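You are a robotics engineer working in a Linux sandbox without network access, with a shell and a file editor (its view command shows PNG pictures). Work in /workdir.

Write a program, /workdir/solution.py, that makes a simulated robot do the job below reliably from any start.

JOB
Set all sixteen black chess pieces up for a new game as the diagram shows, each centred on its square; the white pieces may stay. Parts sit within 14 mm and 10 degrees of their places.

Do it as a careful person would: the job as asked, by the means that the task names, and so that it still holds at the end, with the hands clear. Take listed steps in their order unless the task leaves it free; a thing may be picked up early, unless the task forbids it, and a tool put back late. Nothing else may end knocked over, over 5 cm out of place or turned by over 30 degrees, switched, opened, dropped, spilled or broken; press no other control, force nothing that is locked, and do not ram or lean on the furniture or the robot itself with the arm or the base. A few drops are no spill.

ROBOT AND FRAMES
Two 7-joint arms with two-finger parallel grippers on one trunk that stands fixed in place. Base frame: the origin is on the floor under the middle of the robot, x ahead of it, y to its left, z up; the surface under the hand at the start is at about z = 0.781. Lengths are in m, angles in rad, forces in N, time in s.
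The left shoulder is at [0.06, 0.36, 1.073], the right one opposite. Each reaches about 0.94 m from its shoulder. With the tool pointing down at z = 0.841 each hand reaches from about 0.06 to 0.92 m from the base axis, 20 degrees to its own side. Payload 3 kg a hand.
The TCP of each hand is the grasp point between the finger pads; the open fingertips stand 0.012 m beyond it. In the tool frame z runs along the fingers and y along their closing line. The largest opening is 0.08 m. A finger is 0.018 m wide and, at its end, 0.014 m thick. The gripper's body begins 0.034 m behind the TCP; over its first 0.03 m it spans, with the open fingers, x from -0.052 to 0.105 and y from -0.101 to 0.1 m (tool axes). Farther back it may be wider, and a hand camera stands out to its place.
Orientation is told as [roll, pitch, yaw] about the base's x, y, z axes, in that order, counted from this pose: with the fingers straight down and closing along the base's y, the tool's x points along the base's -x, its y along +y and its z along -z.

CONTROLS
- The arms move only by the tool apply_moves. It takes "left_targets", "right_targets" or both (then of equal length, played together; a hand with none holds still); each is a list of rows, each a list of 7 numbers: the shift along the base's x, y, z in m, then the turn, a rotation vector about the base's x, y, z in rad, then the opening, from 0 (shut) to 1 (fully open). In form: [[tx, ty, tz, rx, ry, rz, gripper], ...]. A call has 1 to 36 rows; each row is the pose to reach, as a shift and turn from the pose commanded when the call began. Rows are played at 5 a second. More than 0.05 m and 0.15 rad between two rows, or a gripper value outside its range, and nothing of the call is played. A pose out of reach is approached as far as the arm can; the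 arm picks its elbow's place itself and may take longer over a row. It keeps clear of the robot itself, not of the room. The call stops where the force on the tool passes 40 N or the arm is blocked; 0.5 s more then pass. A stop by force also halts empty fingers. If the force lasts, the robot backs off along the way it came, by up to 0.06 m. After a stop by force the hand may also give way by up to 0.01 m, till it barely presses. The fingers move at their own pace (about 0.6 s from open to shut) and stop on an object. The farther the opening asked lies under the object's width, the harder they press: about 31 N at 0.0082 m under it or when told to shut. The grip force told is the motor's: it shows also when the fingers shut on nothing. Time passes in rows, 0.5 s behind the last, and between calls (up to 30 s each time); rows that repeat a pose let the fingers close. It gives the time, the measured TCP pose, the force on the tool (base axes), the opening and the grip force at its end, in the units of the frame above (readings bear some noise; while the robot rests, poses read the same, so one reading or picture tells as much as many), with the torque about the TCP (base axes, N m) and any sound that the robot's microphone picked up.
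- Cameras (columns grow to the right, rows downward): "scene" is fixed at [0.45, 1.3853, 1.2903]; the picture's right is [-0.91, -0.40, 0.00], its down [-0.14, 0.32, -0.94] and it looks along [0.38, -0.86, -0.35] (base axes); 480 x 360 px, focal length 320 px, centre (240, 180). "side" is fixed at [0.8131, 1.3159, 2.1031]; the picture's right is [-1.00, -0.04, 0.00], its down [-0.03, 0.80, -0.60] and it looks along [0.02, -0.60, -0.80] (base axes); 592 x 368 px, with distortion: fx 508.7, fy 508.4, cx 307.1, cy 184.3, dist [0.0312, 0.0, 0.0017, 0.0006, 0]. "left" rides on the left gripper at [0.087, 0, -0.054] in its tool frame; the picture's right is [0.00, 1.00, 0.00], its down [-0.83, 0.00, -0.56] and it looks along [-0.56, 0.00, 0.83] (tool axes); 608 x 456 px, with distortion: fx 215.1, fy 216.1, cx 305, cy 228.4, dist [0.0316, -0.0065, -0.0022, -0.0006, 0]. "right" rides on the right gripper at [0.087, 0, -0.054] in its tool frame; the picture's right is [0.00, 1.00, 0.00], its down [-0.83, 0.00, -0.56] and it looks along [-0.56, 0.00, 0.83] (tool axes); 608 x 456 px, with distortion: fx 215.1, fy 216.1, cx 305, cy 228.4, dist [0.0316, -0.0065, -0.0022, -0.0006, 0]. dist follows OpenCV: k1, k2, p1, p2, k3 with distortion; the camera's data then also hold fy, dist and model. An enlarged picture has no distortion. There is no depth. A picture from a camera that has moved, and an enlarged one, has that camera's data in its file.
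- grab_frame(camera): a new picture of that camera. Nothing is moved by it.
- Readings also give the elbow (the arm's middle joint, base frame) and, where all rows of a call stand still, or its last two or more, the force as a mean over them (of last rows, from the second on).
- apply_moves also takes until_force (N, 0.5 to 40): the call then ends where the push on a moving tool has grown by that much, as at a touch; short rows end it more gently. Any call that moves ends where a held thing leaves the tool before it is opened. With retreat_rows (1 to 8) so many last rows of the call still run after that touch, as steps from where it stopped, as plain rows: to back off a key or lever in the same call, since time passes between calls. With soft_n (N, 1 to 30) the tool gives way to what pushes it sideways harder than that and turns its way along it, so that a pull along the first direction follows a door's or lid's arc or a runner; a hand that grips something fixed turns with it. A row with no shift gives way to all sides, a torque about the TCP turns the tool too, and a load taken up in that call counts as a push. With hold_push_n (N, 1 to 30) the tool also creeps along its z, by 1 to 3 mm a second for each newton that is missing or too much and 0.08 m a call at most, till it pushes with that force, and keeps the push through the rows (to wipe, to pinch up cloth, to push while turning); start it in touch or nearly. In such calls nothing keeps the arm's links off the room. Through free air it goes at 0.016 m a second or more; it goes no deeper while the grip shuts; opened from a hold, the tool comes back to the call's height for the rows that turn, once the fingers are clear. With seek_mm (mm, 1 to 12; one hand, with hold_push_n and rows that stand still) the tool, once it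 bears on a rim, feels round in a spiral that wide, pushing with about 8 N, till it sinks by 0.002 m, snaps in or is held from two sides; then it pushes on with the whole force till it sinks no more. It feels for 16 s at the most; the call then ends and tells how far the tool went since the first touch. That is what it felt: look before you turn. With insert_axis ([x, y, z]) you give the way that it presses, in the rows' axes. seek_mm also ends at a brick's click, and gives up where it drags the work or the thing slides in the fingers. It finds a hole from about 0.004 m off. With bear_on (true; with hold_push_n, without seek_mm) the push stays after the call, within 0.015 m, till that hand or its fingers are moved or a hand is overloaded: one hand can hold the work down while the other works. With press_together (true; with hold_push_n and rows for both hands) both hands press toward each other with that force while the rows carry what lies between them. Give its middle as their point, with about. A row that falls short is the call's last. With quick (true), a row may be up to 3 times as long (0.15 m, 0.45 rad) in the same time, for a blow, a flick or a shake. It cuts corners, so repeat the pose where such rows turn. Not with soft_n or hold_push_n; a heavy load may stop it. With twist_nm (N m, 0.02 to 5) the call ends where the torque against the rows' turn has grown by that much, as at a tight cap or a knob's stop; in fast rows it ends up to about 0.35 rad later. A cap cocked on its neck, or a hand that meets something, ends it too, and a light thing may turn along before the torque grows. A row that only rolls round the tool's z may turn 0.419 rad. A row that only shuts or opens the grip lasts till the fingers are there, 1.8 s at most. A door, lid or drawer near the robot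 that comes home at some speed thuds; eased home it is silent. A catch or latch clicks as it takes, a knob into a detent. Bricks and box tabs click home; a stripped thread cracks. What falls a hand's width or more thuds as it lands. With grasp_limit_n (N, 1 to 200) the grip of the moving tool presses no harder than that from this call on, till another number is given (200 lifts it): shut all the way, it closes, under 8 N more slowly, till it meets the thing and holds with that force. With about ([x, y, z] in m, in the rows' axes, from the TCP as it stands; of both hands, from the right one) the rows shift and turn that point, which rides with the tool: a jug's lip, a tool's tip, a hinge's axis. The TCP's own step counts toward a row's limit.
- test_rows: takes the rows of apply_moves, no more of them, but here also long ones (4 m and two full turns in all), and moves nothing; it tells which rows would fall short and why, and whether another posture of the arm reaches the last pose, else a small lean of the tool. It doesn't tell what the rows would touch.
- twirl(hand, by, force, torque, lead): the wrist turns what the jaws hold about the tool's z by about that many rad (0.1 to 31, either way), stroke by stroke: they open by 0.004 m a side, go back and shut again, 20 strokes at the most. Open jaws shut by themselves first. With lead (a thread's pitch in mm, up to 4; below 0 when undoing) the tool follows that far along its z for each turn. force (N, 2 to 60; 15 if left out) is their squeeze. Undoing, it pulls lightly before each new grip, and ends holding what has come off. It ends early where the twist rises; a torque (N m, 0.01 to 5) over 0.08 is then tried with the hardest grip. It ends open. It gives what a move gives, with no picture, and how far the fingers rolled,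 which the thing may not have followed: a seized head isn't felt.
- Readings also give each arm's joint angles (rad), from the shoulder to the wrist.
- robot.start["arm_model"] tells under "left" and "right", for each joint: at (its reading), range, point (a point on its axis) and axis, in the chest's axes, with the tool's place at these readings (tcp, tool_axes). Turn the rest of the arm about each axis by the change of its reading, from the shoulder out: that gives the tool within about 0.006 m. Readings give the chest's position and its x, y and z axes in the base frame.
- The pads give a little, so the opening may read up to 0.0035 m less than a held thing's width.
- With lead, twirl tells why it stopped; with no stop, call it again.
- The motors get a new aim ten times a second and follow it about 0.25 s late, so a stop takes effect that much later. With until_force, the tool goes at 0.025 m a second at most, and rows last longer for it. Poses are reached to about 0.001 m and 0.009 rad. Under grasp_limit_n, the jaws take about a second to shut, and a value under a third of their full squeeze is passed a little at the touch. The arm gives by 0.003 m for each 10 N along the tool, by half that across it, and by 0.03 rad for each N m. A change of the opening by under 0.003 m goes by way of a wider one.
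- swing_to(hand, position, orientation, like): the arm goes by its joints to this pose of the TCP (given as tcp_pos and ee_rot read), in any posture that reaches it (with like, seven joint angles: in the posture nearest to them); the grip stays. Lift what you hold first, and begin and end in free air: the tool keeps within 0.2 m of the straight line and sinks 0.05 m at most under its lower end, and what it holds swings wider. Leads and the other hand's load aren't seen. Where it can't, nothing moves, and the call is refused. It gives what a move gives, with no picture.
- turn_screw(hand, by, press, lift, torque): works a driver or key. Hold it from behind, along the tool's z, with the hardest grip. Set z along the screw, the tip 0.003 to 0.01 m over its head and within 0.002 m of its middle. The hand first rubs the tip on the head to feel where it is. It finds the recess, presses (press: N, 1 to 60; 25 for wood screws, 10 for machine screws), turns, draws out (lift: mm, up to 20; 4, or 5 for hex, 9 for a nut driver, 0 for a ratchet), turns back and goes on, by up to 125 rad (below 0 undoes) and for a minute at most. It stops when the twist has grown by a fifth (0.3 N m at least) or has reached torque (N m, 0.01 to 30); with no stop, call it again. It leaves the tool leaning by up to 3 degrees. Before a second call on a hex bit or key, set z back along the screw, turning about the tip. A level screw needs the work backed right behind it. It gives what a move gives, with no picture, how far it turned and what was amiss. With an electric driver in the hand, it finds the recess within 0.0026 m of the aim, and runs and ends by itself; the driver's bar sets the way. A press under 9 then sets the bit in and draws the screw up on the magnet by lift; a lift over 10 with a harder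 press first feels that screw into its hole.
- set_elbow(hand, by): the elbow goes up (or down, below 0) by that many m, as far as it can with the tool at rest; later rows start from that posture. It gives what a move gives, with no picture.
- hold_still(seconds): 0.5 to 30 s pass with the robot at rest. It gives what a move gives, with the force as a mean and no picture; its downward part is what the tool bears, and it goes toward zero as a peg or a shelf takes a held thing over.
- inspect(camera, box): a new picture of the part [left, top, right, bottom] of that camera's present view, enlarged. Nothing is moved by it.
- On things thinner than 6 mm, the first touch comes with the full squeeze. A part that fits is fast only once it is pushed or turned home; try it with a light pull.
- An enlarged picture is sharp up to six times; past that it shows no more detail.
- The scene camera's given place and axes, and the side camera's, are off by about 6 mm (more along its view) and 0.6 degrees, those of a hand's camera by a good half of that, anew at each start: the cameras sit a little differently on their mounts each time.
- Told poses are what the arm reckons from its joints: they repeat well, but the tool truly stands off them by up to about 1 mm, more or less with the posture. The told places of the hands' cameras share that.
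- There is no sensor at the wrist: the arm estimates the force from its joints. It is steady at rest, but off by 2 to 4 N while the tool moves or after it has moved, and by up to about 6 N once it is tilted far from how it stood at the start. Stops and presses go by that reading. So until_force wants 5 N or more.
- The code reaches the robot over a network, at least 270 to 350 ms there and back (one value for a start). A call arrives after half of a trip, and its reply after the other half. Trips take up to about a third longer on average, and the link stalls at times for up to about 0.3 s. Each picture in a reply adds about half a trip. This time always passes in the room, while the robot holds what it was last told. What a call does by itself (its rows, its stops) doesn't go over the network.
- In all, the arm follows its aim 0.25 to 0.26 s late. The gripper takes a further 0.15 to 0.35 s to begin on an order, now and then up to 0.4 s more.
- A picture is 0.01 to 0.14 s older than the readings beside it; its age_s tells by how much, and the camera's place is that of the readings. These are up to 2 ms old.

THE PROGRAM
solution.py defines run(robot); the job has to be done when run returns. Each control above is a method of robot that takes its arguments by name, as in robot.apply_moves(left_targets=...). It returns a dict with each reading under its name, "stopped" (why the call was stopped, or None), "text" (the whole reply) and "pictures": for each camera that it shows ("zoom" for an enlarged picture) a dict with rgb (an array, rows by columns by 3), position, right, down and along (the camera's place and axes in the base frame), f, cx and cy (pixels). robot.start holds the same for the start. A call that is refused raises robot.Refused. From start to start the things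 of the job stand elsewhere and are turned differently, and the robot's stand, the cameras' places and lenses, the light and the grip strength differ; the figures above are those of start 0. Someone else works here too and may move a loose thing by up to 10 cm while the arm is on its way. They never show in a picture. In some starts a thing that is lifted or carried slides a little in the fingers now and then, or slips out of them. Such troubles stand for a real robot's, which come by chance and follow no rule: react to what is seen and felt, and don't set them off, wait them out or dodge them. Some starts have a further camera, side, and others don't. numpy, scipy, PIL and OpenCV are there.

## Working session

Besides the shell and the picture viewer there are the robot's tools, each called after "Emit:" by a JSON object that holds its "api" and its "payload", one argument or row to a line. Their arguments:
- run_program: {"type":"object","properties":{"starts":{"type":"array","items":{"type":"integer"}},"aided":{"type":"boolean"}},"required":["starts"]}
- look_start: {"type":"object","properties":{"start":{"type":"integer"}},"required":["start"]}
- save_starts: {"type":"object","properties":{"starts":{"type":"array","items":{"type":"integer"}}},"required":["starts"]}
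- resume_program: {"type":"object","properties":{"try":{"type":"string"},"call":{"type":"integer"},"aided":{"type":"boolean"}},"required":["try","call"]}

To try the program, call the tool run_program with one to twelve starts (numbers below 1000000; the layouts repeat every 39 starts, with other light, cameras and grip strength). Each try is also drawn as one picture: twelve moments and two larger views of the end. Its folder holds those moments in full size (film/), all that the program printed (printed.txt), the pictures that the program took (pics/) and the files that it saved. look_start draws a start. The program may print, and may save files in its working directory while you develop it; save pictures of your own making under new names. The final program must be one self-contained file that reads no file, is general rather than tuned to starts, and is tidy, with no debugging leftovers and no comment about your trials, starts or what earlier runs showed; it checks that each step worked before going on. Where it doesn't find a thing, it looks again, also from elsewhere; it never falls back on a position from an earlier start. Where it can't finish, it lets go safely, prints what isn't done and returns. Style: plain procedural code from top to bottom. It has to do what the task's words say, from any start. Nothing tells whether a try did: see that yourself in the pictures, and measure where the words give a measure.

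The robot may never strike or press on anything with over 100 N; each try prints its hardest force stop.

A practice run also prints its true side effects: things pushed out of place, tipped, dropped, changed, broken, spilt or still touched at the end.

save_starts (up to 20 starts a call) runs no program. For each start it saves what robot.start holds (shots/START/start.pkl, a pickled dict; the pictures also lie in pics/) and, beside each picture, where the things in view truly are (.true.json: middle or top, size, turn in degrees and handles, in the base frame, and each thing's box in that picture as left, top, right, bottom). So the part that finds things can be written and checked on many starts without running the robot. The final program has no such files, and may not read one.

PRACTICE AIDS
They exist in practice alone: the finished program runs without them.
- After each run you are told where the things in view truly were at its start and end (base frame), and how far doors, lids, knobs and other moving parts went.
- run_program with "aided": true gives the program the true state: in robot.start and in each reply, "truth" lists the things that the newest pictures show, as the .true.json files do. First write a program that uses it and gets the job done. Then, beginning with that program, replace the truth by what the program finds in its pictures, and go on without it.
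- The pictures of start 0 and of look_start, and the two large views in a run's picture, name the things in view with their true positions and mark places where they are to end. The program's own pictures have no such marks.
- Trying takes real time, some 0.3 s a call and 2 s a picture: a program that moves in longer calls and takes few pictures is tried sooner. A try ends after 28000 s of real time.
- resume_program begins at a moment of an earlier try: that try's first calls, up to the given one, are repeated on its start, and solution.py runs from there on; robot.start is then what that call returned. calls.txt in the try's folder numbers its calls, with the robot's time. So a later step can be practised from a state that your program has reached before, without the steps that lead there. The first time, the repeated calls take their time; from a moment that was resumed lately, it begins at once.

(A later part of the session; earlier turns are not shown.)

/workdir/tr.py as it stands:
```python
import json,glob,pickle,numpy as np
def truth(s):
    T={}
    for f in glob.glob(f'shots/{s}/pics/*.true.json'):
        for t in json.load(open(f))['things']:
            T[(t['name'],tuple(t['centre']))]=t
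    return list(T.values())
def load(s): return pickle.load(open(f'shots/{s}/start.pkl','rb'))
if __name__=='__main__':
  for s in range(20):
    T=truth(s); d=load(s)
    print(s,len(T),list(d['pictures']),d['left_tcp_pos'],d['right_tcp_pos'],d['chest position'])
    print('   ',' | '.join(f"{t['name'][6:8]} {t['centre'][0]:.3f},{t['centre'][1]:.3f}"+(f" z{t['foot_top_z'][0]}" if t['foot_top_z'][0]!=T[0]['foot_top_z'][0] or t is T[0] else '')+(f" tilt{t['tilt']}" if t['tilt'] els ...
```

View /workdir/v/b.png

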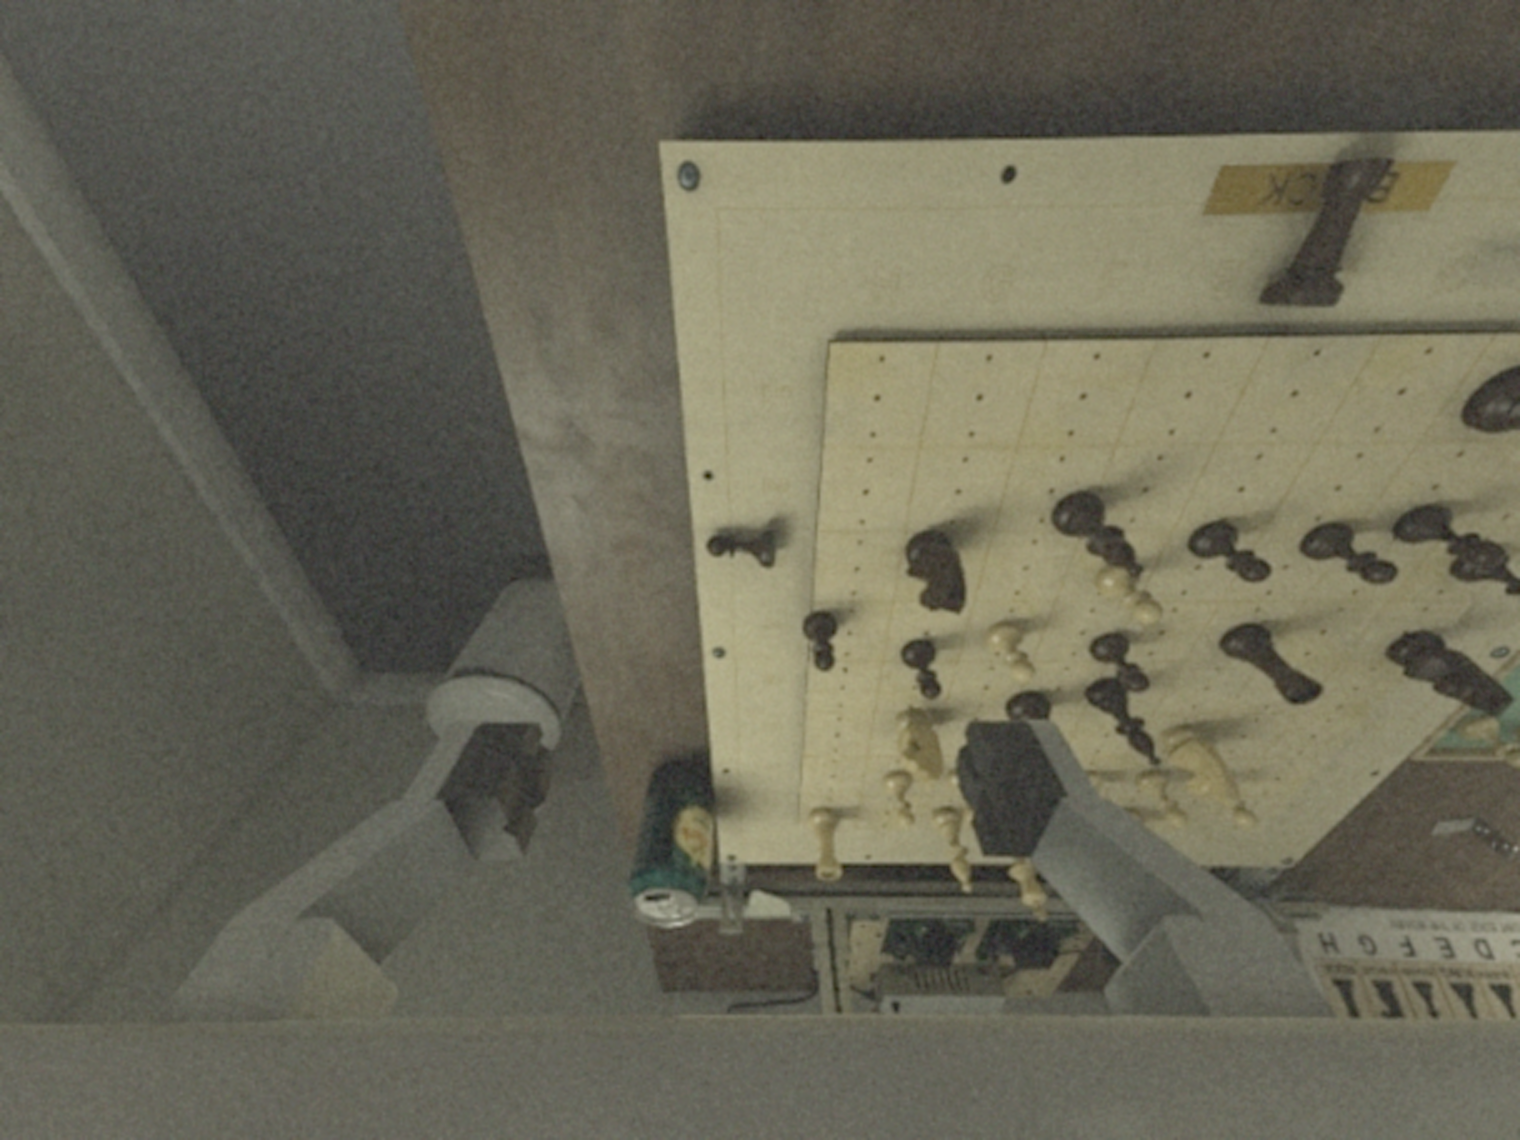

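View /workdir/v/c.png

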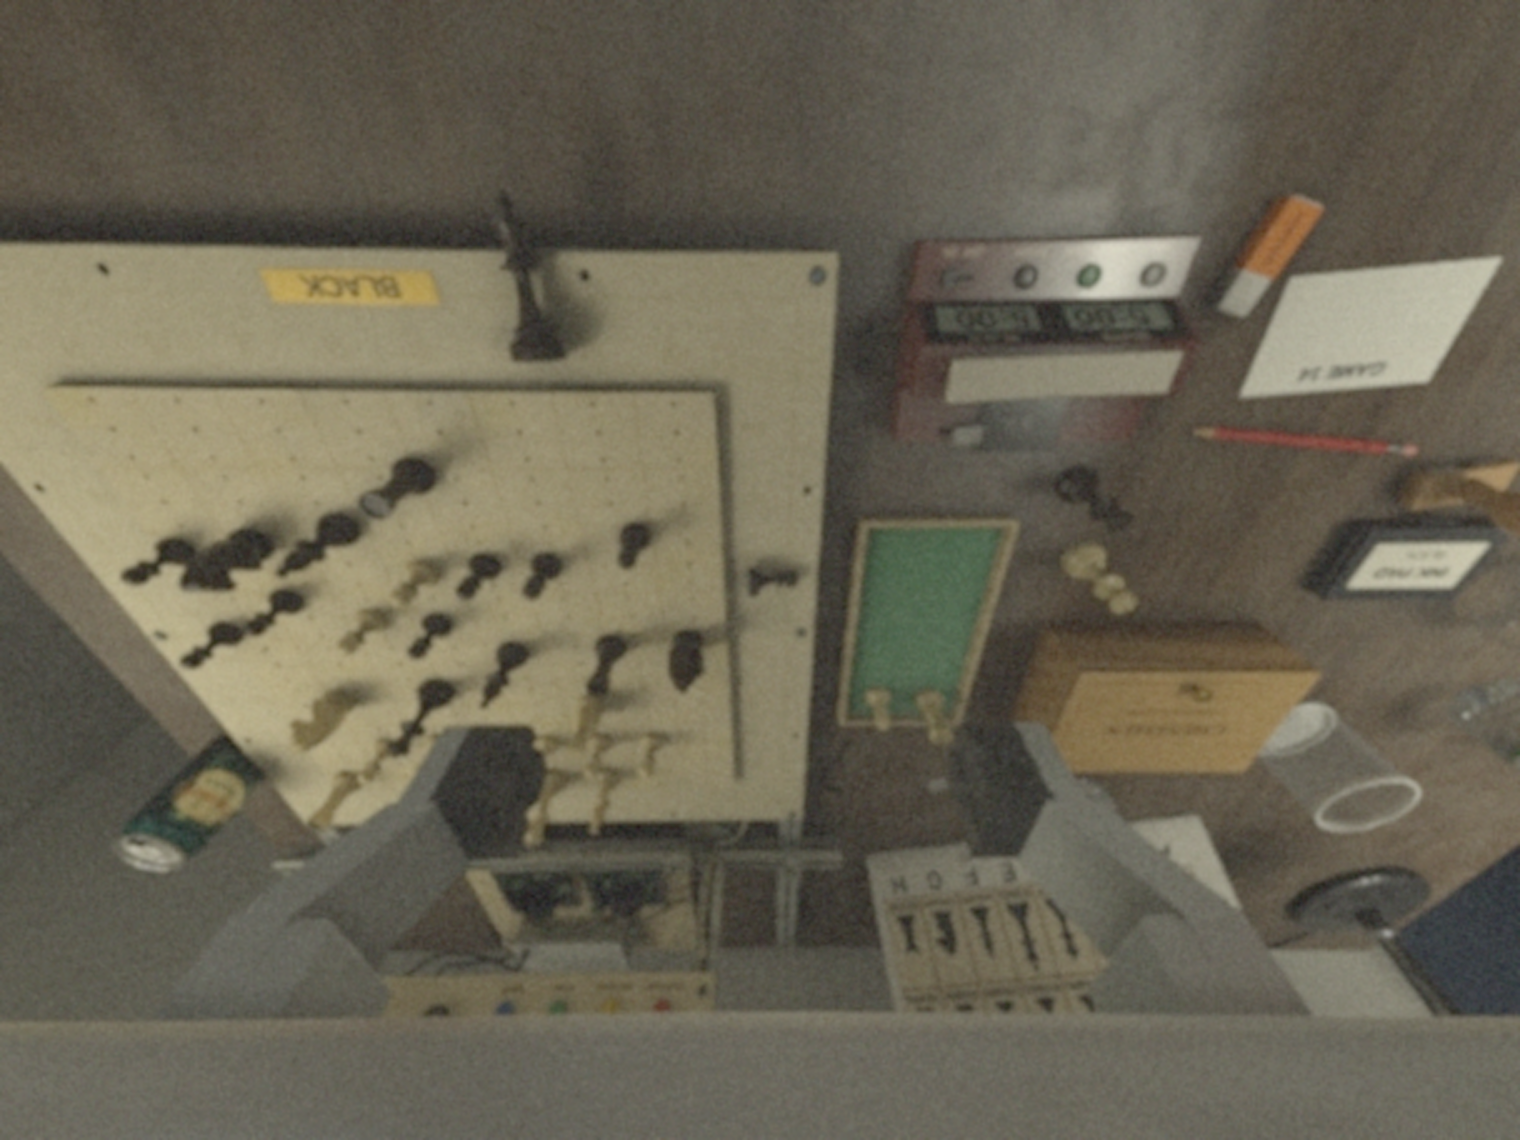

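```bash
cd /workdir; cat > exlib.py <<'E'
import numpy as np, pickle, time
from scipy.spatial.transform import Rotation as Rot
R0=np.diag([-1.,1,-1])
S={}
def pose(h):
    r=S['r']; return np.array(r[h+'_tcp_pos']), Rot.from_euler('xyz',r[h+'_ee_rot']).as_matrix()@R0
def ori(yaw=0,pitch=0,roll=0):
    return Rot.from_euler('xyz',[roll,pitch,yaw],degrees=True).as_matrix()@R0
def rows_to(h,p,R,g,step=0.045,astep=0.14):
    p0,Ra=pose(h); rv=Rot.from_matrix(R@Ra.T).as_rotvec(); d=np.array(p)-p0
    n=int(max(1,np.ceil(np.linalg.norm(d)/step),np.ceil(np.linalg.norm(rv)/astep)))
    return [list(map(float,[*(d*k/n),*(rv*k/n),g])) for k in range(1,n+1)]
def go(robot,h,p,R,g=1.0,step=0.045,**kw):
    rows=rows_to(h,p,R,g,step)
    S['r']=r=robot.apply_moves(**{h+'_targets':rows[:36]},**kw)
    p1,R1=pose(h)
    print('go',h,np.round(p,4),'err',np.round((p1-p)*1000,1),np.round(np.degrees(Rot.from_matrix(R1@R.T).magnitude()),2),r['stopped'],'t',r['t'],'q',r[h+'_joint angles'],'gap',r[h+'_finger_gap'],'F',r[h+'_force'],list(r['pictures']))
    return r
PICS=[]
def snap(robot,cam,box=None,tag=''):
    r=robot.inspect(camera=cam,box=box) if box else robot.grab_frame(camera=cam)
    p=dict(list(r['pictures'].values())[0]); p['cam']=cam; p['tag']=tag; p['box']=box
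    p['reading']={k:v for k,v in S['r'].items() if k not in('pictures','text','truth')}; p['truth']=r.get('truth')
    PICS.append(p); return r
def dump(): pickle.dump(PICS,open('pics.pkl','wb'))
E
cat exlib.py > solution.py; cat >> solution.py <<'E'
def run(robot):
    S['r']=robot.start
    print(robot.start.get('truth'))
    print([a for a in dir(robot) if not a.startswith('_')])
    t=time.time()
    r=go(robot,'left',[0.45,0.45,1.1],ori())
    print(r['text']); print(r.keys(), time.time()-t); t=time.time()
    r=go(robot,'right',[0.62,0.0,1.0],ori())
    r=snap(robot,'right'); print(r['text'],r.keys(),time.time()-t); t=time.time()
    r=snap(robot,'right',[152,60,456,288]); print(r['text'],r.keys(),{k:(v if k!='rgb' else v.shape) for k,v in r['pictures']['zoom'].items()},time.time()-t)
    r=snap(robot,'right',[50,60,560,290]); print(r['text'],{k:(v if k!='rgb' else v.shape) for k,v in r['pictures']['zoom'].items()})
    r=snap(robot,'right',[250,100,350,200]); print(r['text'],{k:(v if k!='rgb' else v.shape) for k,v in r['pictures']['zoom'].items()})
    r=robot.test_rows(right_targets=rows_to('right',[0.86,0.2,0.84],ori(),1.0)); print(r['text'],r.keys())
    r=robot.test_rows(right_targets=rows_to('right',[1.1,0.2,0.84],ori(),1.0)); print(r['text'],{k:v for k,v in r.items() if k!='text'})
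    go(robot,'right',[0.55,-0.1,1.05],ori())
    # look at the left hand from the scene camera
    for yaw in (0,-90,90):
        go(robot,'left',[0.5,0.55,1.1],ori(yaw))
        r=snap(robot,'scene'); c=r['pictures']['scene']
        d=np.array([0.5,0.55,1.18])-c['position']; u=c['cx']+c['f']*(d@c['right'])/(d@c['along']); v=c['cy']+c['f']*(d@c['down'])/(d@c['along'])
        snap(robot,'scene',[int(max(0,u-70)),int(max(0,v-60)),int(min(480,u+70)),int(v+45)])
    dump()
E
```

```text
(no output)
```

Emit:
{"api": "run_program", "payload": {
  "starts": [3],
  "aided": true
}}

```text
start 3: the program ran to its end; ended at 24 s after 18 calls; force stops 0; side effects: none; picture: runs/004_start3/film.png
truly, at the start (base frame, m): black rook middle [0.777, 0.082, 0.818], turned -76.0 degrees; black knight middle [0.784, 0.197, 0.82], turned -87.0 degrees; black bishop middle [0.828, 0.006, 0.824], turned 10.0 degrees; black queen middle [0.844, -0.047, 0.829], turned -92.0 degrees; black king middle [0.614, 0.133, 0.834], turned -164.0 degrees; black bishop middle [0.678, -0.064, 0.824], turned -90.0 degrees; black knight middle [0.705, -0.148, 0.82], turned -24.0 degrees; black rook middle [0.543, 0.0, 0.794], turned -92.0 degrees; black pawn middle [0.715, 0.192, 0.813], turned -92.0 degrees; black pawn middle [0.687, 0.139, 0.813], turned -9.0 degrees; black pawn middle [0.698, 0.091, 0.813], turned -78.0 degrees; black pawn middle [0.697, 0.023, 0.813], turned 97.0 degrees; black pawn middle [0.784, -0.007, 0.813], turned -91.0 degrees; black pawn middle [0.765, -0.21, 0.813], turned -136.0 degrees; black pawn middle [0.79, -0.139, 0.813], turned -99.0 degrees; black pawn middle [0.703, -0.264, 0.791], turned 8.0 degrees
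truly, at the end (base frame, m): black rook middle [0.777, 0.082, 0.818], turned -76.0 degrees; black knight middle [0.784, 0.197, 0.82], turned -87.0 degrees; black bishop middle [0.828, 0.006, 0.824], turned 10.0 degrees; black queen middle [0.844, -0.047, 0.829], turned -92.0 degrees; black king middle [0.614, 0.133, 0.834], turned -164.0 degrees; black bishop middle [0.678, -0.064, 0.824], turned -90.0 degrees; black knight middle [0.705, -0.148, 0.82], turned -24.0 degrees; black rook middle [0.543, 0.0, 0.794], turned -92.0 degrees; black pawn middle [0.715, 0.192, 0.813], turned -92.0 degrees; black pawn middle [0.687, 0.139, 0.813], turned -9.0 degrees; black pawn middle [0.698, 0.091, 0.813], turned -78.0 degrees; black pawn middle [0.697, 0.023, 0.813], turned 97.0 degrees; black pawn middle [0.784, -0.007, 0.813], turned -91.0 degrees; black pawn middle [0.765, -0.21, 0.813], turned -136.0 degrees; black pawn middle [0.79, -0.139, 0.813], turned -99.0 degrees; black pawn middle [0.703, -0.264, 0.791], turned 8.0 degrees
.791, 0.857]}, {'name': 'black queen', 'centre': [0.844, -0.047, 0.829], 'size': [0.032, 0.032, 0.076], 'yaw': -92.0, 'tilt': 0, 'foot_top_z': [0.791, 0.867]}, {'name': 'black king', 'centre': [0.614, 0.133, 0.834], 'size': [0.033, 0.033, 0.086], 'yaw': -164.0, 'tilt': 0, 'foot_top_z': [0.791, 0.877]}, {'name': 'black bishop', 'centre': [0.678, -0.064, 0.824], 'size': [0.028, 0.028, 0.066], 'yaw': -90.0, 'tilt': 0, 'foot_top_z': [0.791, 0.857]}, {'name': 'black knight', 'centre': [0.705, -0.148, 0.82], 'size': [0.032, 0.029, 0.059], 'yaw': -24.0, 'tilt': 0, 'foot_top_z': [0.791, 0.85]}, {'name': 'black rook', 'centre': [0.543, 0.0, 0.794], 'size': [0.028, 0.028, 0.053], 'yaw': -92.0, 'tilt': 94, 'foot_top_z': [0.775, 0.812]}, {'name': 'black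 pawn', 'centre': [0.715, 0.192, 0.813], 'size': [0.025, 0.025, 0.044], 'yaw': -92.0, 'tilt': 0, 'foot_top_z': [0.791, 0.835]}, {'name': 'black pawn', 'centre': [0.687, 0.139, 0.813], 'size': [0.025, 0.025, 0.044], 'yaw': -9.0, 'tilt': 0, 'foot_top_z': [0.791, 0.835]}, {'name': 'black pawn', 'centre': [0.698, 0.091, 0.813], 'size': [0.025, 0.025, 0.044], 'yaw': -78.0, 'tilt': 0, 'foot_top_z': [0.791, 0.835]}, {'name': 'black pawn', 'centre': [0.697, 0.023, 0.813], 'size': [0.025, 0.025, 0.044], 'yaw': 97.0, 'tilt': 0, 'foot_top_z': [0.791, 0.835]}, {'name': 'black pawn', 'centre': [0.784, -0.007, 0.813], 'size': [0.025, 0.025, 0.044], 'yaw': -91.0, 'tilt': 0, 'foot_top_z': [0.791, 0.835]}, {'name': 'black pawn', 'centre': [0.765, -0.21, 0.813], 'size': [0.025, 0.025, 0.044], 'yaw': -136.0, 'tilt': 0, 'foot_top_z': [0.791, 0.835]}, {'name': 'black pawn', 'centre': [0.79, -0.139, 0.813], 'size': [0.025, 0.025, 0.044], 'yaw': -99.0, 'tilt': 0, 'foot_top_z': [0.791, 0.835]}, {'name': 'black pawn', 'centre': [0.703, -0.264, 0.791], 'size': [0.025, 0.025, 0.044], 'yaw': 8.0, 'tilt': 99, 'foot_top_z': [0.771, 0.811]}], 'pictures': {}}
go right [ 0.55 -0.1   1.05] err [ 0.5  0.1 -0.9] 0.29 None t 9.4 q [0.286, 0.04, 0.202, 2.079, -0.009, 1.018, 0.494] gap 0.0801 F [-0.6, 0.1, -0.7] []
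go left [0.5  0.55 1.1 ] err [-1.4  0.6  1.2] 0.0 None t 11.6 q [-0.084, -0.243, -0.305, 2.246, -0.08, 1.127, -0.346] gap 0.0801 F [0.9, 0.6, 2.2] []
go left [0.5  0.55 1.1 ] err [ 0.7  0.1 -0.2] 0.33 None t 16.7 q [0.082, -0.251, -0.459, 2.243, -0.115, 1.127, -1.885] gap 0.0801 F [0.5, -0.6, 1.7] []
go left [0.5  0.55 1.1 ] err [-0.6  0.6 -0.1] 0.53 None t 23.2 q [-0.255, -0.23, -0.147, 2.25, -0.03, 1.115, 1.185] gap 0.0801 F [1.1, -0.9, 2.0] []
```

```bash
cd /workdir; ls -R runs/004_start3; cut -c1-700 runs/004_start3/printed.txt; cat runs/004_start3/calls.txt | cut -c1-200
```

```text
runs/004_start3:
calls.txt
film
film.png
pics
pics.pkl
printed.txt
solution.py

runs/004_start3/film:
00_0s.png
01_5s.png
02_5s.png
03_12s.png
04_12s.png
05_12s.png
06_17s.png
07_17s.png
08_23s.png
09_24s.png
10_24s.png
11_24s.png

runs/004_start3/pics:
000_left.json
000_left.png
000_right.json
000_right.png
000_scene.json
000_scene.png
000_side.json
000_side.png
003_right.json
003_right.png
005_zoom.json
005_zoom.png
006_zoom.json
006_zoom.png
007_zoom.json
007_zoom.png
013_scene.json
013_scene.png
014_zoom.json
014_zoom.png
016_scene.json
016_scene.png
017_zoom.json
017_zoom.png
020_scene.json
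020_scene.png
021_zoom.json
021_zoom.png
[{'name': 'black rook', 'centre': [0.777, 0.082, 0.818], 'size': [0.028, 0.028, 0.053], 'yaw': -76.0, 'tilt': 0, 'foot_top_z': [0.791, 0.844]}, {'name': 'black knight', 'centre': [0.784, 0.197, 0.82], 'size': [0.032, 0.029, 0.059], 'yaw': -87.0, 'tilt': 0, 'foot_top_z': [0.791, 0.85]}, {'name': 'black bishop', 'centre': [0.828, 0.006, 0.824], 'size': [0.028, 0.028, 0.066], 'yaw': 10.0, 'tilt': 0, 'foot_top_z': [0.791, 0.857]}, {'name': 'black queen', 'centre': [0.844, -0.047, 0.829], 'size': [0.032, 0.032, 0.076], 'yaw': -92.0, 'tilt': 0, 'foot_top_z': [0.791, 0.867]}, {'name': 'black king', 'centre': [0.614, 0.133, 0.834], 'size': [0.033, 0.033, 0.086], 'yaw': -164.0, 'tilt': 0, 'foot_top_z
['Refused', 'start']
go left [0.45 0.45 1.1 ] err [ 0.4 -0.5 -0.5] 0.16 None t 2.9 q [-0.037, -0.48, -0.169, 2.473, -0.086, 1.145, -0.15] gap 0.0801 F [0.1, 0.8, 2.9] []
t: 2.9
left_tcp_pos: [0.4504, 0.4495, 1.0995]
left_ee_rot: [0.0, 0.002, 0.002]
left_force: [0.1, 0.8, 2.9]
left_torque: [-0.08, 0.22, 0.08]
left_finger_gap: 0.0801
left_gripper_force: 0.1
left_joint angles: [-0.037, -0.48, -0.169, 2.473, -0.086, 1.145, -0.15]
left_elbow: [-0.0141, 0.371, 1.391]
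right_tcp_pos: [0.6113, -0.2521, 1.0235]
right_ee_rot: [-0.002, 0.0, 0.0]
right_force: [-2.5, -1.3, -1.1]
right_torque: [0.2, -0.3, -0.04]
right_finger_gap: 0.0801
right_gripper_force: 0.0
right_joint angles: [0.112, 0.091, 0.084, 2.082, -0.01, 0.969, 0.201]
right_elbow: [0.169, -0.341, 1.38]
left joints allow a turn about the tool's z of: [4.363, -3.316]
chest position: [0.0001, -0.0, 1.0729]
chest axes: [[1.0, 0.0, 0.0001], [0.0, 1.0, 0.0], [-0.0001, 0.0, 1.0]]
dict_keys(['stopped', 'text', 't', 'left_tcp_pos', 'left_ee_rot', 'left_force', 'left_torque', 'left_finger_gap', 'left_gripper_force', 'left_joint angles', 'left_elbow', 'right_tcp_pos', 'right_ee_rot', 'right_force', 'right_torque', 'right_finger_gap', 'right_gripper_force', 'right_joint angles', 'right_elbow', "left joints allow a turn about the tool's z of", 'chest position', 'chest axes', 'truth', 'pictures']) 2.2424628734588623
go right [0.62 0.   1.  ] err [-0.1  0.  -0.1] 0.24 None t 5.0 q [0.387, 0.429, 0.216, 1.672, -0.106, 1.054, 0.639] gap 0.0801 F [-0.2, -0.8, -0.3] []
taken dict_keys(['stopped', 'text', 'taken', 'truth', 'pictures']) 2.3849542140960693
2.03 times; it has an f, cx and cy of its own dict_keys(['stopped', 'text', '2.03 times; it has an f, cx and cy of its own', 'truth', 'pictures']) {'position': array([ 5.3380e-01, -1.0000e-04,  1.0528e+00]), 'right': array([ 1.3e-03,  1.0e+00, -9.0e-04]), 'down': array([ 8.275e-01, -6.000e-04,  5.615e-01]), 'along': array([ 0.5615, -0.0015, -0.8275]), 'f': 436.4, 'cx': 305.5, 'cy': 333.4, 'age_s': 0.126, 'rgb': (454, 608, 3)} 1.7199668884277344
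1.23 times; it has an f, cx and cy of its own {'position': array([ 5.3380e-01, -1.0000e-04,  1.0528e+00]), 'right': array([ 0.0012,  1.    , -0.001 ]), 'down': array([ 8.275e-01, -5.000e-04,  5.615e-01]), 'along': array([ 0.5615, -0.0016, -0.8275]), 'f': 264.2, 'cx': 303.3, 'cy': 273.8, 'age_s': 0.135, 'rgb': (454, 608, 3)}
4.64 times; it has an f, cx and cy of its own {'position': array([0.5338, 0.    , 1.0528]), 'right': array([ 0.0012,  1.    , -0.001 ]), 'down': array([ 8.275e-01, -5.000e-04,  5.615e-01]), 'along': array([ 0.5615, -0.0015, -0.8275]), 'f': 998.0, 'cx': 326.9, 'cy': 584.8, 'age_s': 0.14, 'rgb': (454, 608, 3)}
right hand would fall short: row 4, 5, 6, 7, 8 (row 4: the arm is stretched; short by 0.018 m and 0.0 rad; no clear posture reaches the last pose from here) dict_keys(['stopped', 'text', 'right hand would fall short', 'truth', 'pictures'])
right hand would fall short: row 4, 5, 6, 7, 8, 9, 10, 11, 12, 13 (row 4: the arm is stretched; short by 0.023 m and 0.0 rad; no clear posture reaches the last pose from here) {'stopped': None, 'right hand would fall short': 'row 4, 5, 6, 7, 8, 9, 10, 11, 12, 13 (row 4: the arm is stretched; short by 0.023 m and 0.0 rad; no clear posture reaches the last pose from here)', 'truth': [{'name': 'black rook', 'centre': [0.777, 0.082, 0.818], 'size': [0.028, 0.028, 0.053], 'yaw': -76.0, 'tilt': 0, 'foot_top_z': [0.791, 0.844]}, {'name': 'black knight', 'centre': [0.784, 0.197, 0.82], 'size': [0.032, 0.029, 0.059], 'yaw': -87.0, 'tilt': 0, 'foot_top_z': [0.791, 0.85]}, {'name': 'black bishop', 'cen
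go right [ 0.55 -0.1   1.05] err [ 0.5  0.1 -0.9] 0.29 None t 9.4 q [0.286, 0.04, 0.202, 2.079, -0.009, 1.018, 0.494] gap 0.0801 F [-0.6, 0.1, -0.7] []
go left [0.5  0.55 1.1 ] err [-1.4  0.6  1.2] 0.0 None t 11.6 q [-0.084, -0.243, -0.305, 2.246, -0.08, 1.127, -0.346] gap 0.0801 F [0.9, 0.6, 2.2] []
go left [0.5  0.55 1.1 ] err [ 0.7  0.1 -0.2] 0.33 None t 16.7 q [0.082, -0.251, -0.459, 2.243, -0.115, 1.127, -1.885] gap 0.0801 F [0.5, -0.6, 1.7] []
go left [0.5  0.55 1.1 ] err [-0.6  0.6 -0.1] 0.53 None t 23.2 q [-0.255, -0.23, -0.147, 2.25, -0.03, 1.115, 1.185] gap 0.0801 F [1.1, -0.9, 2.0] []
1 2.9 s apply_moves
2 5.0 s apply_moves
3 5.3 s grab_frame
4 5.8 s inspect
5 6.4 s inspect
6 7.0 s inspect
7 7.5 s test_rows
8 7.9 s test_rows
9 9.4 s apply_moves
10 11.6 s apply_moves
11 12.0 s grab_frame
12 12.5 s inspect
13 16.7 s apply_moves
14 17.1 s grab_frame
15 17.6 s inspect
16 23.2 s apply_moves
17 23.6 s grab_frame
18 24.1 s inspect
```

View /workdir/runs/004_start3/film.png

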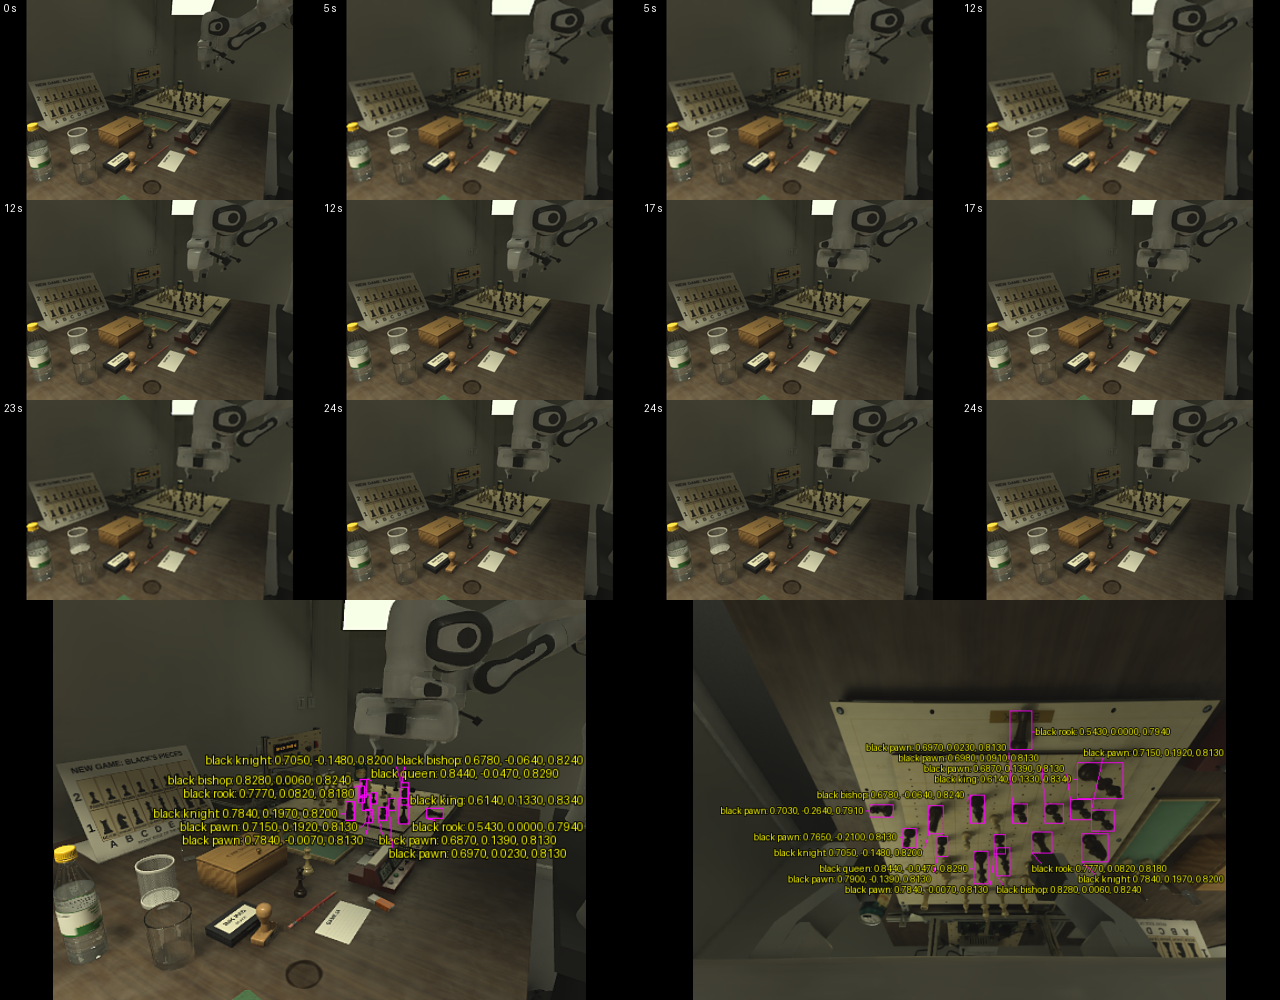

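```bash
cd /workdir; python3 -c "
import cv2,numpy as np
ims=[cv2.resize(cv2.imread(f'runs/004_start3/pics/{n}.png'),(800,600),interpolation=cv2.INTER_CUBIC) for n in ['005_zoom','007_zoom','014_zoom','017_zoom']]
im=np.vstack([np.hstack(ims[:2]),np.hstack(ims[2:])]); cv2.imwrite('v/a.png',(255*(im/255.)**0.6).astype(np.uint8))
from tr import *
for s in range(39):
    T=truth(s)
    d=sorted([(round(min(np.hypot(t['centre'][0]-0.06,t['centre'][1]-y) for y in(.36,-.36)),3),t['name'][6:]) for t in T])[::-1]
    P=np.array([t['centre'][:2] for t in T]); D=np.linalg.norm(P[:,None]-P[None],axis=2)+np.eye(16)
    print(s,[(float(a),b) for a,b in d[:4]],'mindist',D.min().round(3))
"
```

```text
0 [(0.835, 'queen'), (0.811, 'bishop'), (0.783, 'pawn'), (0.755, 'pawn')] mindist 0.049
1 [(0.848, 'queen'), (0.848, 'bishop'), (0.793, 'pawn'), (0.787, 'rook')] mindist 0.048
2 [(0.841, 'queen'), (0.836, 'bishop'), (0.782, 'pawn'), (0.769, 'rook')] mindist 0.051
3 [(0.846, 'bishop'), (0.844, 'queen'), (0.805, 'pawn'), (0.769, 'rook')] mindist 0.046
4 [(0.86, 'queen'), (0.789, 'bishop'), (0.775, 'pawn'), (0.77, 'pawn')] mindist 0.048
5 [(0.825, 'queen'), (0.815, 'bishop'), (0.791, 'pawn'), (0.774, 'pawn')] mindist 0.044
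6 [(0.835, 'queen'), (0.82, 'bishop'), (0.768, 'pawn'), (0.761, 'pawn')] mindist 0.057
7 [(0.836, 'queen'), (0.836, 'bishop'), (0.781, 'pawn'), (0.774, 'rook')] mindist 0.052
8 [(0.896, 'queen'), (0.886, 'bishop'), (0.837, 'pawn'), (0.807, 'pawn')] mindist 0.053
9 [(0.843, 'queen'), (0.795, 'bishop'), (0.794, 'pawn'), (0.773, 'pawn')] mindist 0.051
10 [(0.842, 'bishop'), (0.837, 'queen'), (0.792, 'rook'), (0.791, 'pawn')] mindist 0.05
11 [(0.844, 'queen'), (0.799, 'pawn'), (0.794, 'pawn'), (0.789, 'bishop')] mindist 0.051
12 [(0.832, 'queen'), (0.827, 'bishop'), (0.801, 'pawn'), (0.777, 'rook')] mindist 0.051
13 [(0.845, 'queen'), (0.826, 'bishop'), (0.796, 'pawn'), (0.769, 'rook')] mindist 0.049
14 [(0.842, 'bishop'), (0.835, 'queen'), (0.782, 'pawn'), (0.779, 'rook')] mindist 0.051
15 [(0.849, 'queen'), (0.817, 'bishop'), (0.784, 'pawn'), (0.775, 'pawn')] mindist 0.048
16 [(0.84, 'queen'), (0.818, 'bishop'), (0.795, 'pawn'), (0.764, 'knight')] mindist 0.047
17 [(0.841, 'queen'), (0.819, 'bishop'), (0.79, 'pawn'), (0.775, 'pawn')] mindist 0.047
18 [(0.834, 'bishop'), (0.815, 'queen'), (0.799, 'rook'), (0.779, 'pawn')] mindist 0.052
19 [(0.837, 'queen'), (0.821, 'bishop'), (0.794, 'pawn'), (0.779, 'pawn')] mindist 0.049
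20 [(0.828, 'bishop'), (0.825, 'queen'), (0.785, 'rook'), (0.777, 'knight')] mindist 0.048
21 [(0.845, 'bishop'), (0.843, 'queen'), (0.8, 'pawn'), (0.779, 'rook')] mindist 0.041
22 [(0.859, 'queen'), (0.811, 'bishop'), (0.806, 'pawn'), (0.767, 'pawn')] mindist 0.054
23 [(0.833, 'bishop'), (0.805, 'queen'), (0.797, 'rook'), (0.764, 'pawn')] mindist 0.047
24 [(0.825, 'queen'), (0.804, 'bishop'), (0.796, 'pawn'), (0.77, 'pawn')] mindist 0.046
25 [(0.843, 'queen'), (0.811, 'bishop'), (0.791, 'pawn'), (0.779, 'rook')] mindist 0.045
26 [(0.858, 'queen'), (0.833, 'bishop'), (0.794, 'pawn'), (0.771, 'rook')] mindist 0.047
27 [(0.837, 'queen'), (0.831, 'bishop'), (0.783, 'pawn'), (0.776, 'rook')] mindist 0.048
28 [(0.854, 'bishop'), (0.841, 'queen'), (0.793, 'pawn'), (0.776, 'rook')] mindist 0.048
29 [(0.874, 'bishop'), (0.831, 'queen'), (0.822, 'pawn'), (0.768, 'rook')] mindist 0.047
30 [(0.852, 'bishop'), (0.843, 'queen'), (0.796, 'pawn'), (0.775, 'rook')] mindist 0.049
31 [(0.87, 'queen'), (0.822, 'bishop'), (0.782, 'pawn'), (0.77, 'pawn')] mindist 0.054
32 [(0.856, 'queen'), (0.849, 'bishop'), (0.798, 'pawn'), (0.766, 'rook')] mindist 0.05
33 [(0.862, 'queen'), (0.839, 'bishop'), (0.799, 'pawn'), (0.778, 'rook')] mindist 0.047
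34 [(0.837, 'bishop'), (0.829, 'queen'), (0.782, 'pawn'), (0.766, 'rook')] mindist 0.049
35 [(0.844, 'bishop'), (0.83, 'queen'), (0.787, 'pawn'), (0.763, 'pawn')] mindist 0.047
36 [(0.86, 'bishop'), (0.852, 'queen'), (0.818, 'pawn'), (0.772, 'rook')] mindist 0.045
37 [(0.839, 'queen'), (0.786, 'pawn'), (0.783, 'bishop'), (0.78, 'pawn')] mindist 0.054
38 [(0.837, 'queen'), (0.816, 'bishop'), (0.798, 'rook'), (0.776, 'pawn')] mindist 0.047
```

View /workdir/v/a.png

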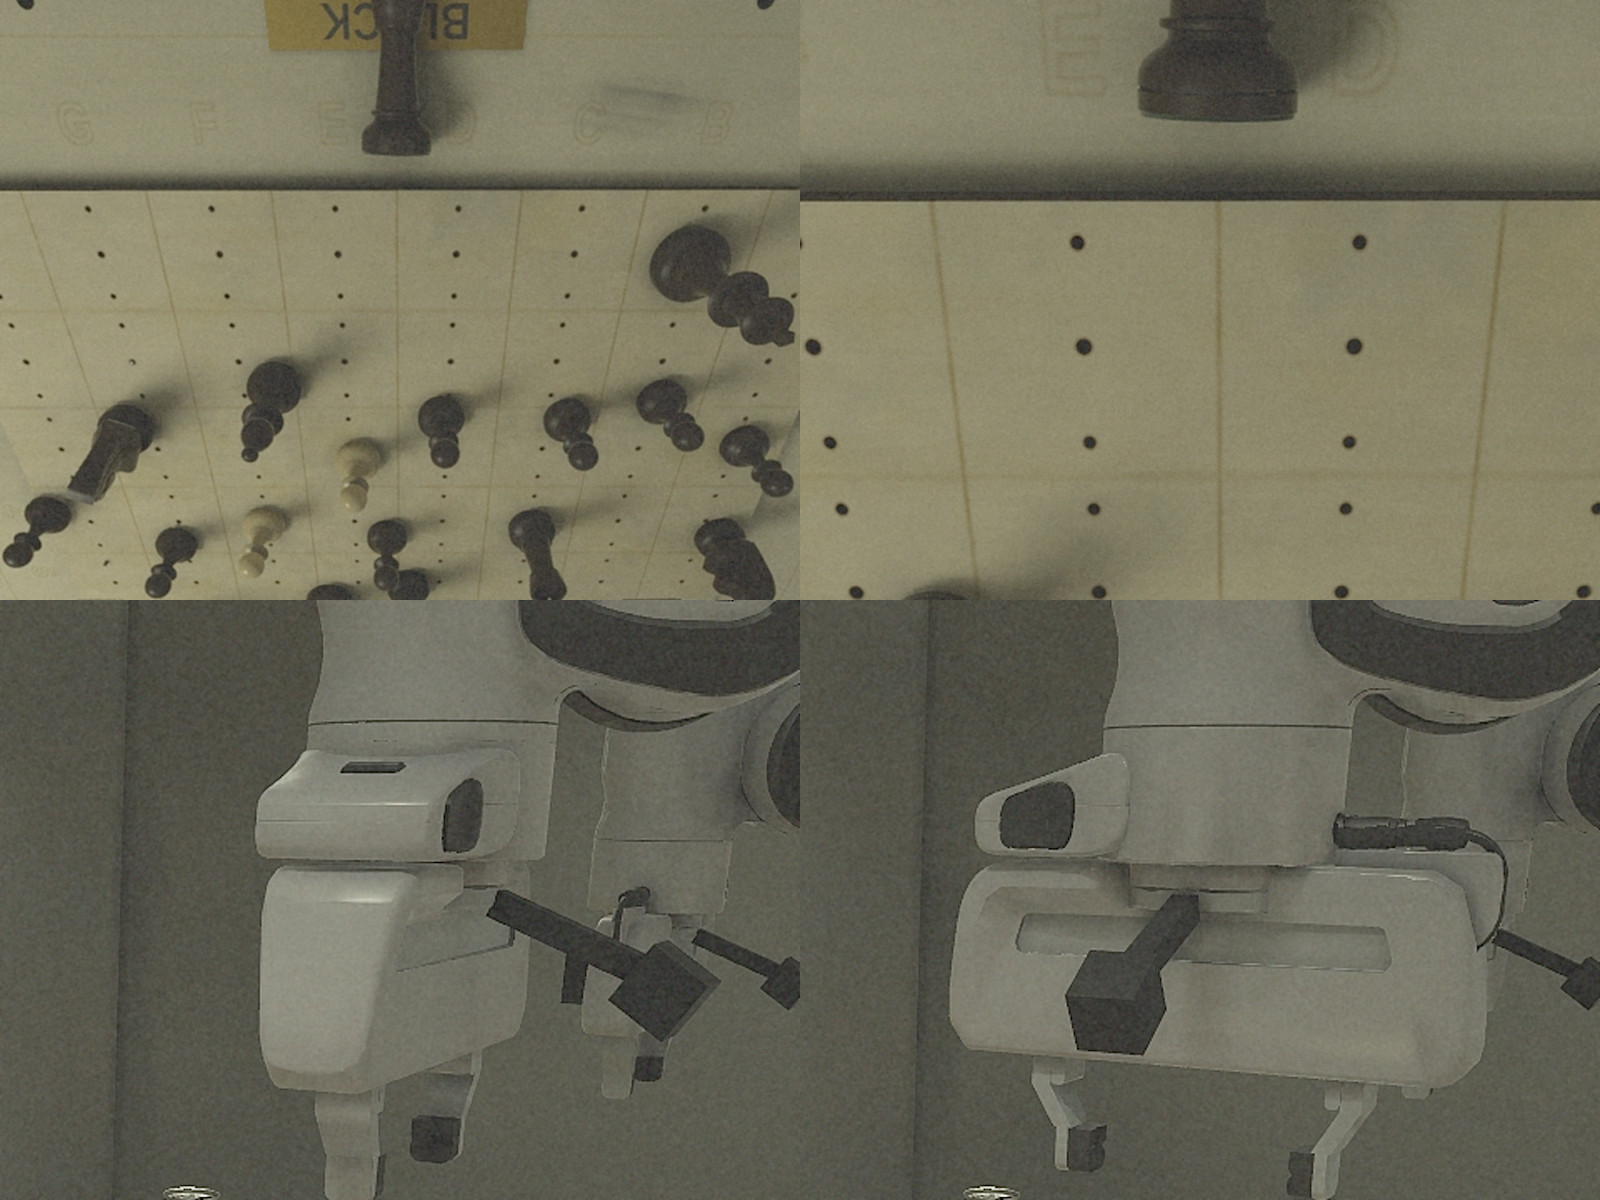

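```bash
cd /workdir; cat >> exlib.py <<'E'
CAMP=np.array([0.087,0,-0.054]); CAMR=np.array([[0,1,0],[-0.827,0,-0.562],[-0.562,0,0.827]])
def pix(h,P):
    p,R=pose(h); c=CAMR@(R.T@(np.array(P)-p)-CAMP); return 305+215*c[0]/c[2],228+216*c[1]/c[2],c[2]
def zoom(robot,h,P,size,tag=''):
    u,v,z=pix(h,P); w=max(51,215*size/z/2*1.33); hh=w*0.75
    u=np.clip(u,w,608-w); v=np.clip(v,hh,456-hh)
    return snap(robot,h,[int(u-w),int(v-hh),int(u+w),int(v+hh)],tag)
E
cat exlib.py > solution.py; cat >> solution.py <<'E'
def run(robot):
    S['r']=robot.start
    T=robot.start['truth']
    go(robot,'left',[0.45,0.45,1.1],ori())
    for p,o in (([0.62,0.0,1.05],(0,0)),([0.66,-0.08,1.0],(50,0)),([0.66,0.1,1.0],(-50,0)),([0.72,0.0,1.08],(0,25))):
        go(robot,'right',p,ori(*o)); snap(robot,'right',tag='board'); snap(robot,'right',[100,0,500,300],tag='board')
    go(robot,'right',[0.44,0.0,1.0],ori(0,-20))
    go(robot,'right',[0.44,0.0,0.90],ori(0,-45))
    snap(robot,'right',tag='low')
    for t in T[2:8]: zoom(robot,'right',t['centre'],0.1,t['name'])
    go(robot,'right',[0.44,-0.3,0.92],ori(40,-45))
    go(robot,'right',[0.6,-0.3,0.9],ori(70,-45))
    snap(robot,'right',tag='low')
    for t in T[2:8]+T[-2:]: zoom(robot,'right',t['centre'],0.1,t['name'])
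    go(robot,'right',[0.5,-0.15,1.05],ori(90,-30))
    go(robot,'right',[0.5,-0.1,1.12],ori(90,-56))
    for yaw,g in ((0,1),(-90,1),(-90,0.3),(-180,0.3),(0,0.3),(90,0.3)):
        go(robot,'left',[0.5,0.2,1.05],ori(yaw+0.01),g) if yaw else (go(robot,'left',[0.5,0.2,1.05],ori(-60),g),go(robot,'left',[0.5,0.2,1.05],ori(0),g))
        go(robot,'left',[0.5,0.2,1.05],ori(yaw),g)
        zoom(robot,'right',[0.5,0.2,1.14],0.26,'hand')
        zoom(robot,'right',[0.5,0.2,1.07],0.1,'finger')
    dump()
E
```

```text
(no output)
```

Emit:
{"api": "run_program", "payload": {
  "starts": [9],
  "aided": true
}}

```text
start 9: the program ran to its end; ended at 78 s after 61 calls; force stops 0; side effects: none; picture: runs/005_start9/film.png
truly, at the start (base frame, m): black rook middle [0.784, 0.152, 0.818], turned -20.0 degrees; black knight middle [0.786, 0.249, 0.82], turned 129.0 degrees; black bishop middle [0.808, 0.091, 0.824], turned 8.0 degrees; black queen middle [0.839, 0.039, 0.829], turned -85.0 degrees; black king middle [0.63, 0.154, 0.834], turned -41.0 degrees; black bishop middle [0.651, -0.041, 0.824], turned -101.0 degrees; black knight middle [0.713, -0.068, 0.82], turned -16.0 degrees; black rook middle [0.597, 0.036, 0.818], turned 130.0 degrees; black pawn middle [0.728, 0.244, 0.813], turned -60.0 degrees; black pawn middle [0.725, 0.173, 0.813], turned -85.0 degrees; black pawn middle [0.7, 0.123, 0.813], turned -90.0 degrees; black pawn middle [0.732, 0.073, 0.813], turned -84.0 degrees; black pawn middle [0.788, 0.043, 0.813], turned -98.0 degrees; black pawn middle [0.764, -0.146, 0.813], turned -86.0 degrees; black pawn middle [0.78, -0.079, 0.813], turned -103.0 degrees; black pawn middle [0.692, -0.121, 0.813], turned 17.0 degrees
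truly, at the end (base frame, m): black rook middle [0.784, 0.152, 0.818], turned -20.0 degrees; black knight middle [0.786, 0.249, 0.82], turned 129.0 degrees; black bishop middle [0.808, 0.091, 0.824], turned 8.0 degrees; black queen middle [0.839, 0.039, 0.829], turned -85.0 degrees; black king middle [0.63, 0.154, 0.834], turned -41.0 degrees; black bishop middle [0.651, -0.041, 0.824], turned -101.0 degrees; black knight middle [0.713, -0.068, 0.82], turned -16.0 degrees; black rook middle [0.597, 0.036, 0.818], turned 130.0 degrees; black pawn middle [0.728, 0.244, 0.813], turned -60.0 degrees; black pawn middle [0.725, 0.173, 0.813], turned -85.0 degrees; black pawn middle [0.7, 0.123, 0.813], turned -90.0 degrees; black pawn middle [0.732, 0.073, 0.813], turned -84.0 degrees; black pawn middle [0.788, 0.043, 0.813], turned -98.0 degrees; black pawn middle [0.764, -0.146, 0.813], turned -86.0 degrees; black pawn middle [0.78, -0.079, 0.813], turned -103.0 degrees; black pawn middle [0.692, -0.121, 0.813], turned 17.0 degrees
0.7  0.1] 0.35 None t 32.9 q [-1.888, -1.292, 1.621, 2.307, 1.998, 1.85, -2.231] gap 0.08 F [-3.0, -0.7, 1.1] []
go right [ 0.5  -0.15  1.05] err [ 0.3  0.4 -0.5] 0.47 None t 40.5 q [-1.379, -1.363, 1.18, 2.342, 1.606, 1.988, -2.096] gap 0.08 F [-2.2, -1.9, -1.0] []
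go right [ 0.5  -0.1   1.12] err [-0.3 -1.2  1.1] 0.43 None t 42.3 q [-1.337, -1.143, 1.148, 2.361, 1.831, 2.065, -1.997] gap 0.08 F [-2.5, 1.1, -0.9] []
go left [0.5  0.2  1.05] err [-0.6  0.4 -0.4] 0.19 None t 44.8 q [0.253, -0.213, 0.094, 2.367, 0.021, 0.988, -0.717] gap 0.08 F [-0.7, -0.6, -0.6] []
go left [0.5  0.2  1.05] err [0.8 0.  0.6] 0.2 None t 47.3 q [0.152, -0.215, 0.19, 2.363, 0.045, 0.988, 0.316] gap 0.08 F [0.9, 0.8, -0.4] []
go left [0.5  0.2  1.05] err [-0.3 -0.5 -0.6] 0.2 None t 48.3 q [0.154, -0.216, 0.19, 2.367, 0.045, 0.986, 0.312] gap 0.08 F [-1.1, -0.6, -1.5] []
go left [0.5  0.2  1.05] err [ 0.   0.2 -0.3] 0.33 None t 52.6 q [0.298, -0.209, 0.049, 2.361, 0.007, 0.995, -1.229] gap 0.08 F [-0.2, -1.7, -1.0] []
go left [0.5  0.2  1.05] err [ 0.   0.1 -0.1] 0.37 None t 53.7 q [0.298, -0.213, 0.047, 2.367, 0.016, 0.988, -1.23] gap 0.08 F [-0.8, -0.6, 0.9] []
go left [0.5  0.2  1.05] err [0.  0.3 0.2] 0.38 None t 56.5 q [0.3, -0.213, 0.045, 2.367, 0.016, 0.988, -1.239] gap 0.0241 F [0.9, -1.8, -0.7] []
go left [0.5  0.2  1.05] err [0.3 0.3 0.4] 0.5 None t 57.5 q [0.298, -0.209, 0.049, 2.361, 0.009, 0.997, -1.223] gap 0.0241 F [1.8, -0.9, -0.3] []
go left [0.5  0.2  1.05] err [-0.2 -0.4  0.1] 0.46 None t 61.8 q [0.445, -0.215, -0.093, 2.365, -0.021, 0.99, -2.782] gap 0.0241 F [0.1, -1.2, -1.1] []
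go left [0.5  0.2  1.05] err [-0.1 -0.2  0.2] 0.45 None t 62.9 q [0.443, -0.215, -0.093, 2.365, -0.021, 0.99, -2.77] gap 0.0241 F [0.9, 0.4, -0.2] []
go left [0.5  0.2  1.05] err [ 0.1  0.  -0.2] 0.24 None t 67.8 q [0.248, -0.215, 0.098, 2.368, 0.028, 0.984, -0.719] gap 0.0241 F [-1.1, -1.2, 0.2] []
go left [0.5  0.2  1.05] err [0.1 0.  0.1] 0.38 None t 70.3 q [0.148, -0.216, 0.192, 2.365, 0.056, 0.99, 0.302] gap 0.0241 F [0.4, -0.6, -1.9] []
go left [0.5  0.2  1.05] err [0.1 0.2 0.1] 0.43 None t 71.3 q [0.147, -0.213, 0.194, 2.361, 0.047, 0.997, 0.314] gap 0.0241 F [-0.6, -1.4, -1.7] []
go left [0.5  0.2  1.05] err [ 0.   0.4 -0.1] 0.16 None t 75.6 q [-0.009, -0.225, 0.344, 2.365, 0.087, 0.993, 1.848] gap 0.0241 F [0.1, -1.3, -1.7] []
go left [0.5  0.2  1.05] err [ 0.2 -0.4 -0.2] 0.41 None t 76.7 q [-0.007, -0.223, 0.344, 2.363, 0.087, 0.993, 1.847] gap 0.0241 F [-0.6, -1.7, 0.0] []
```

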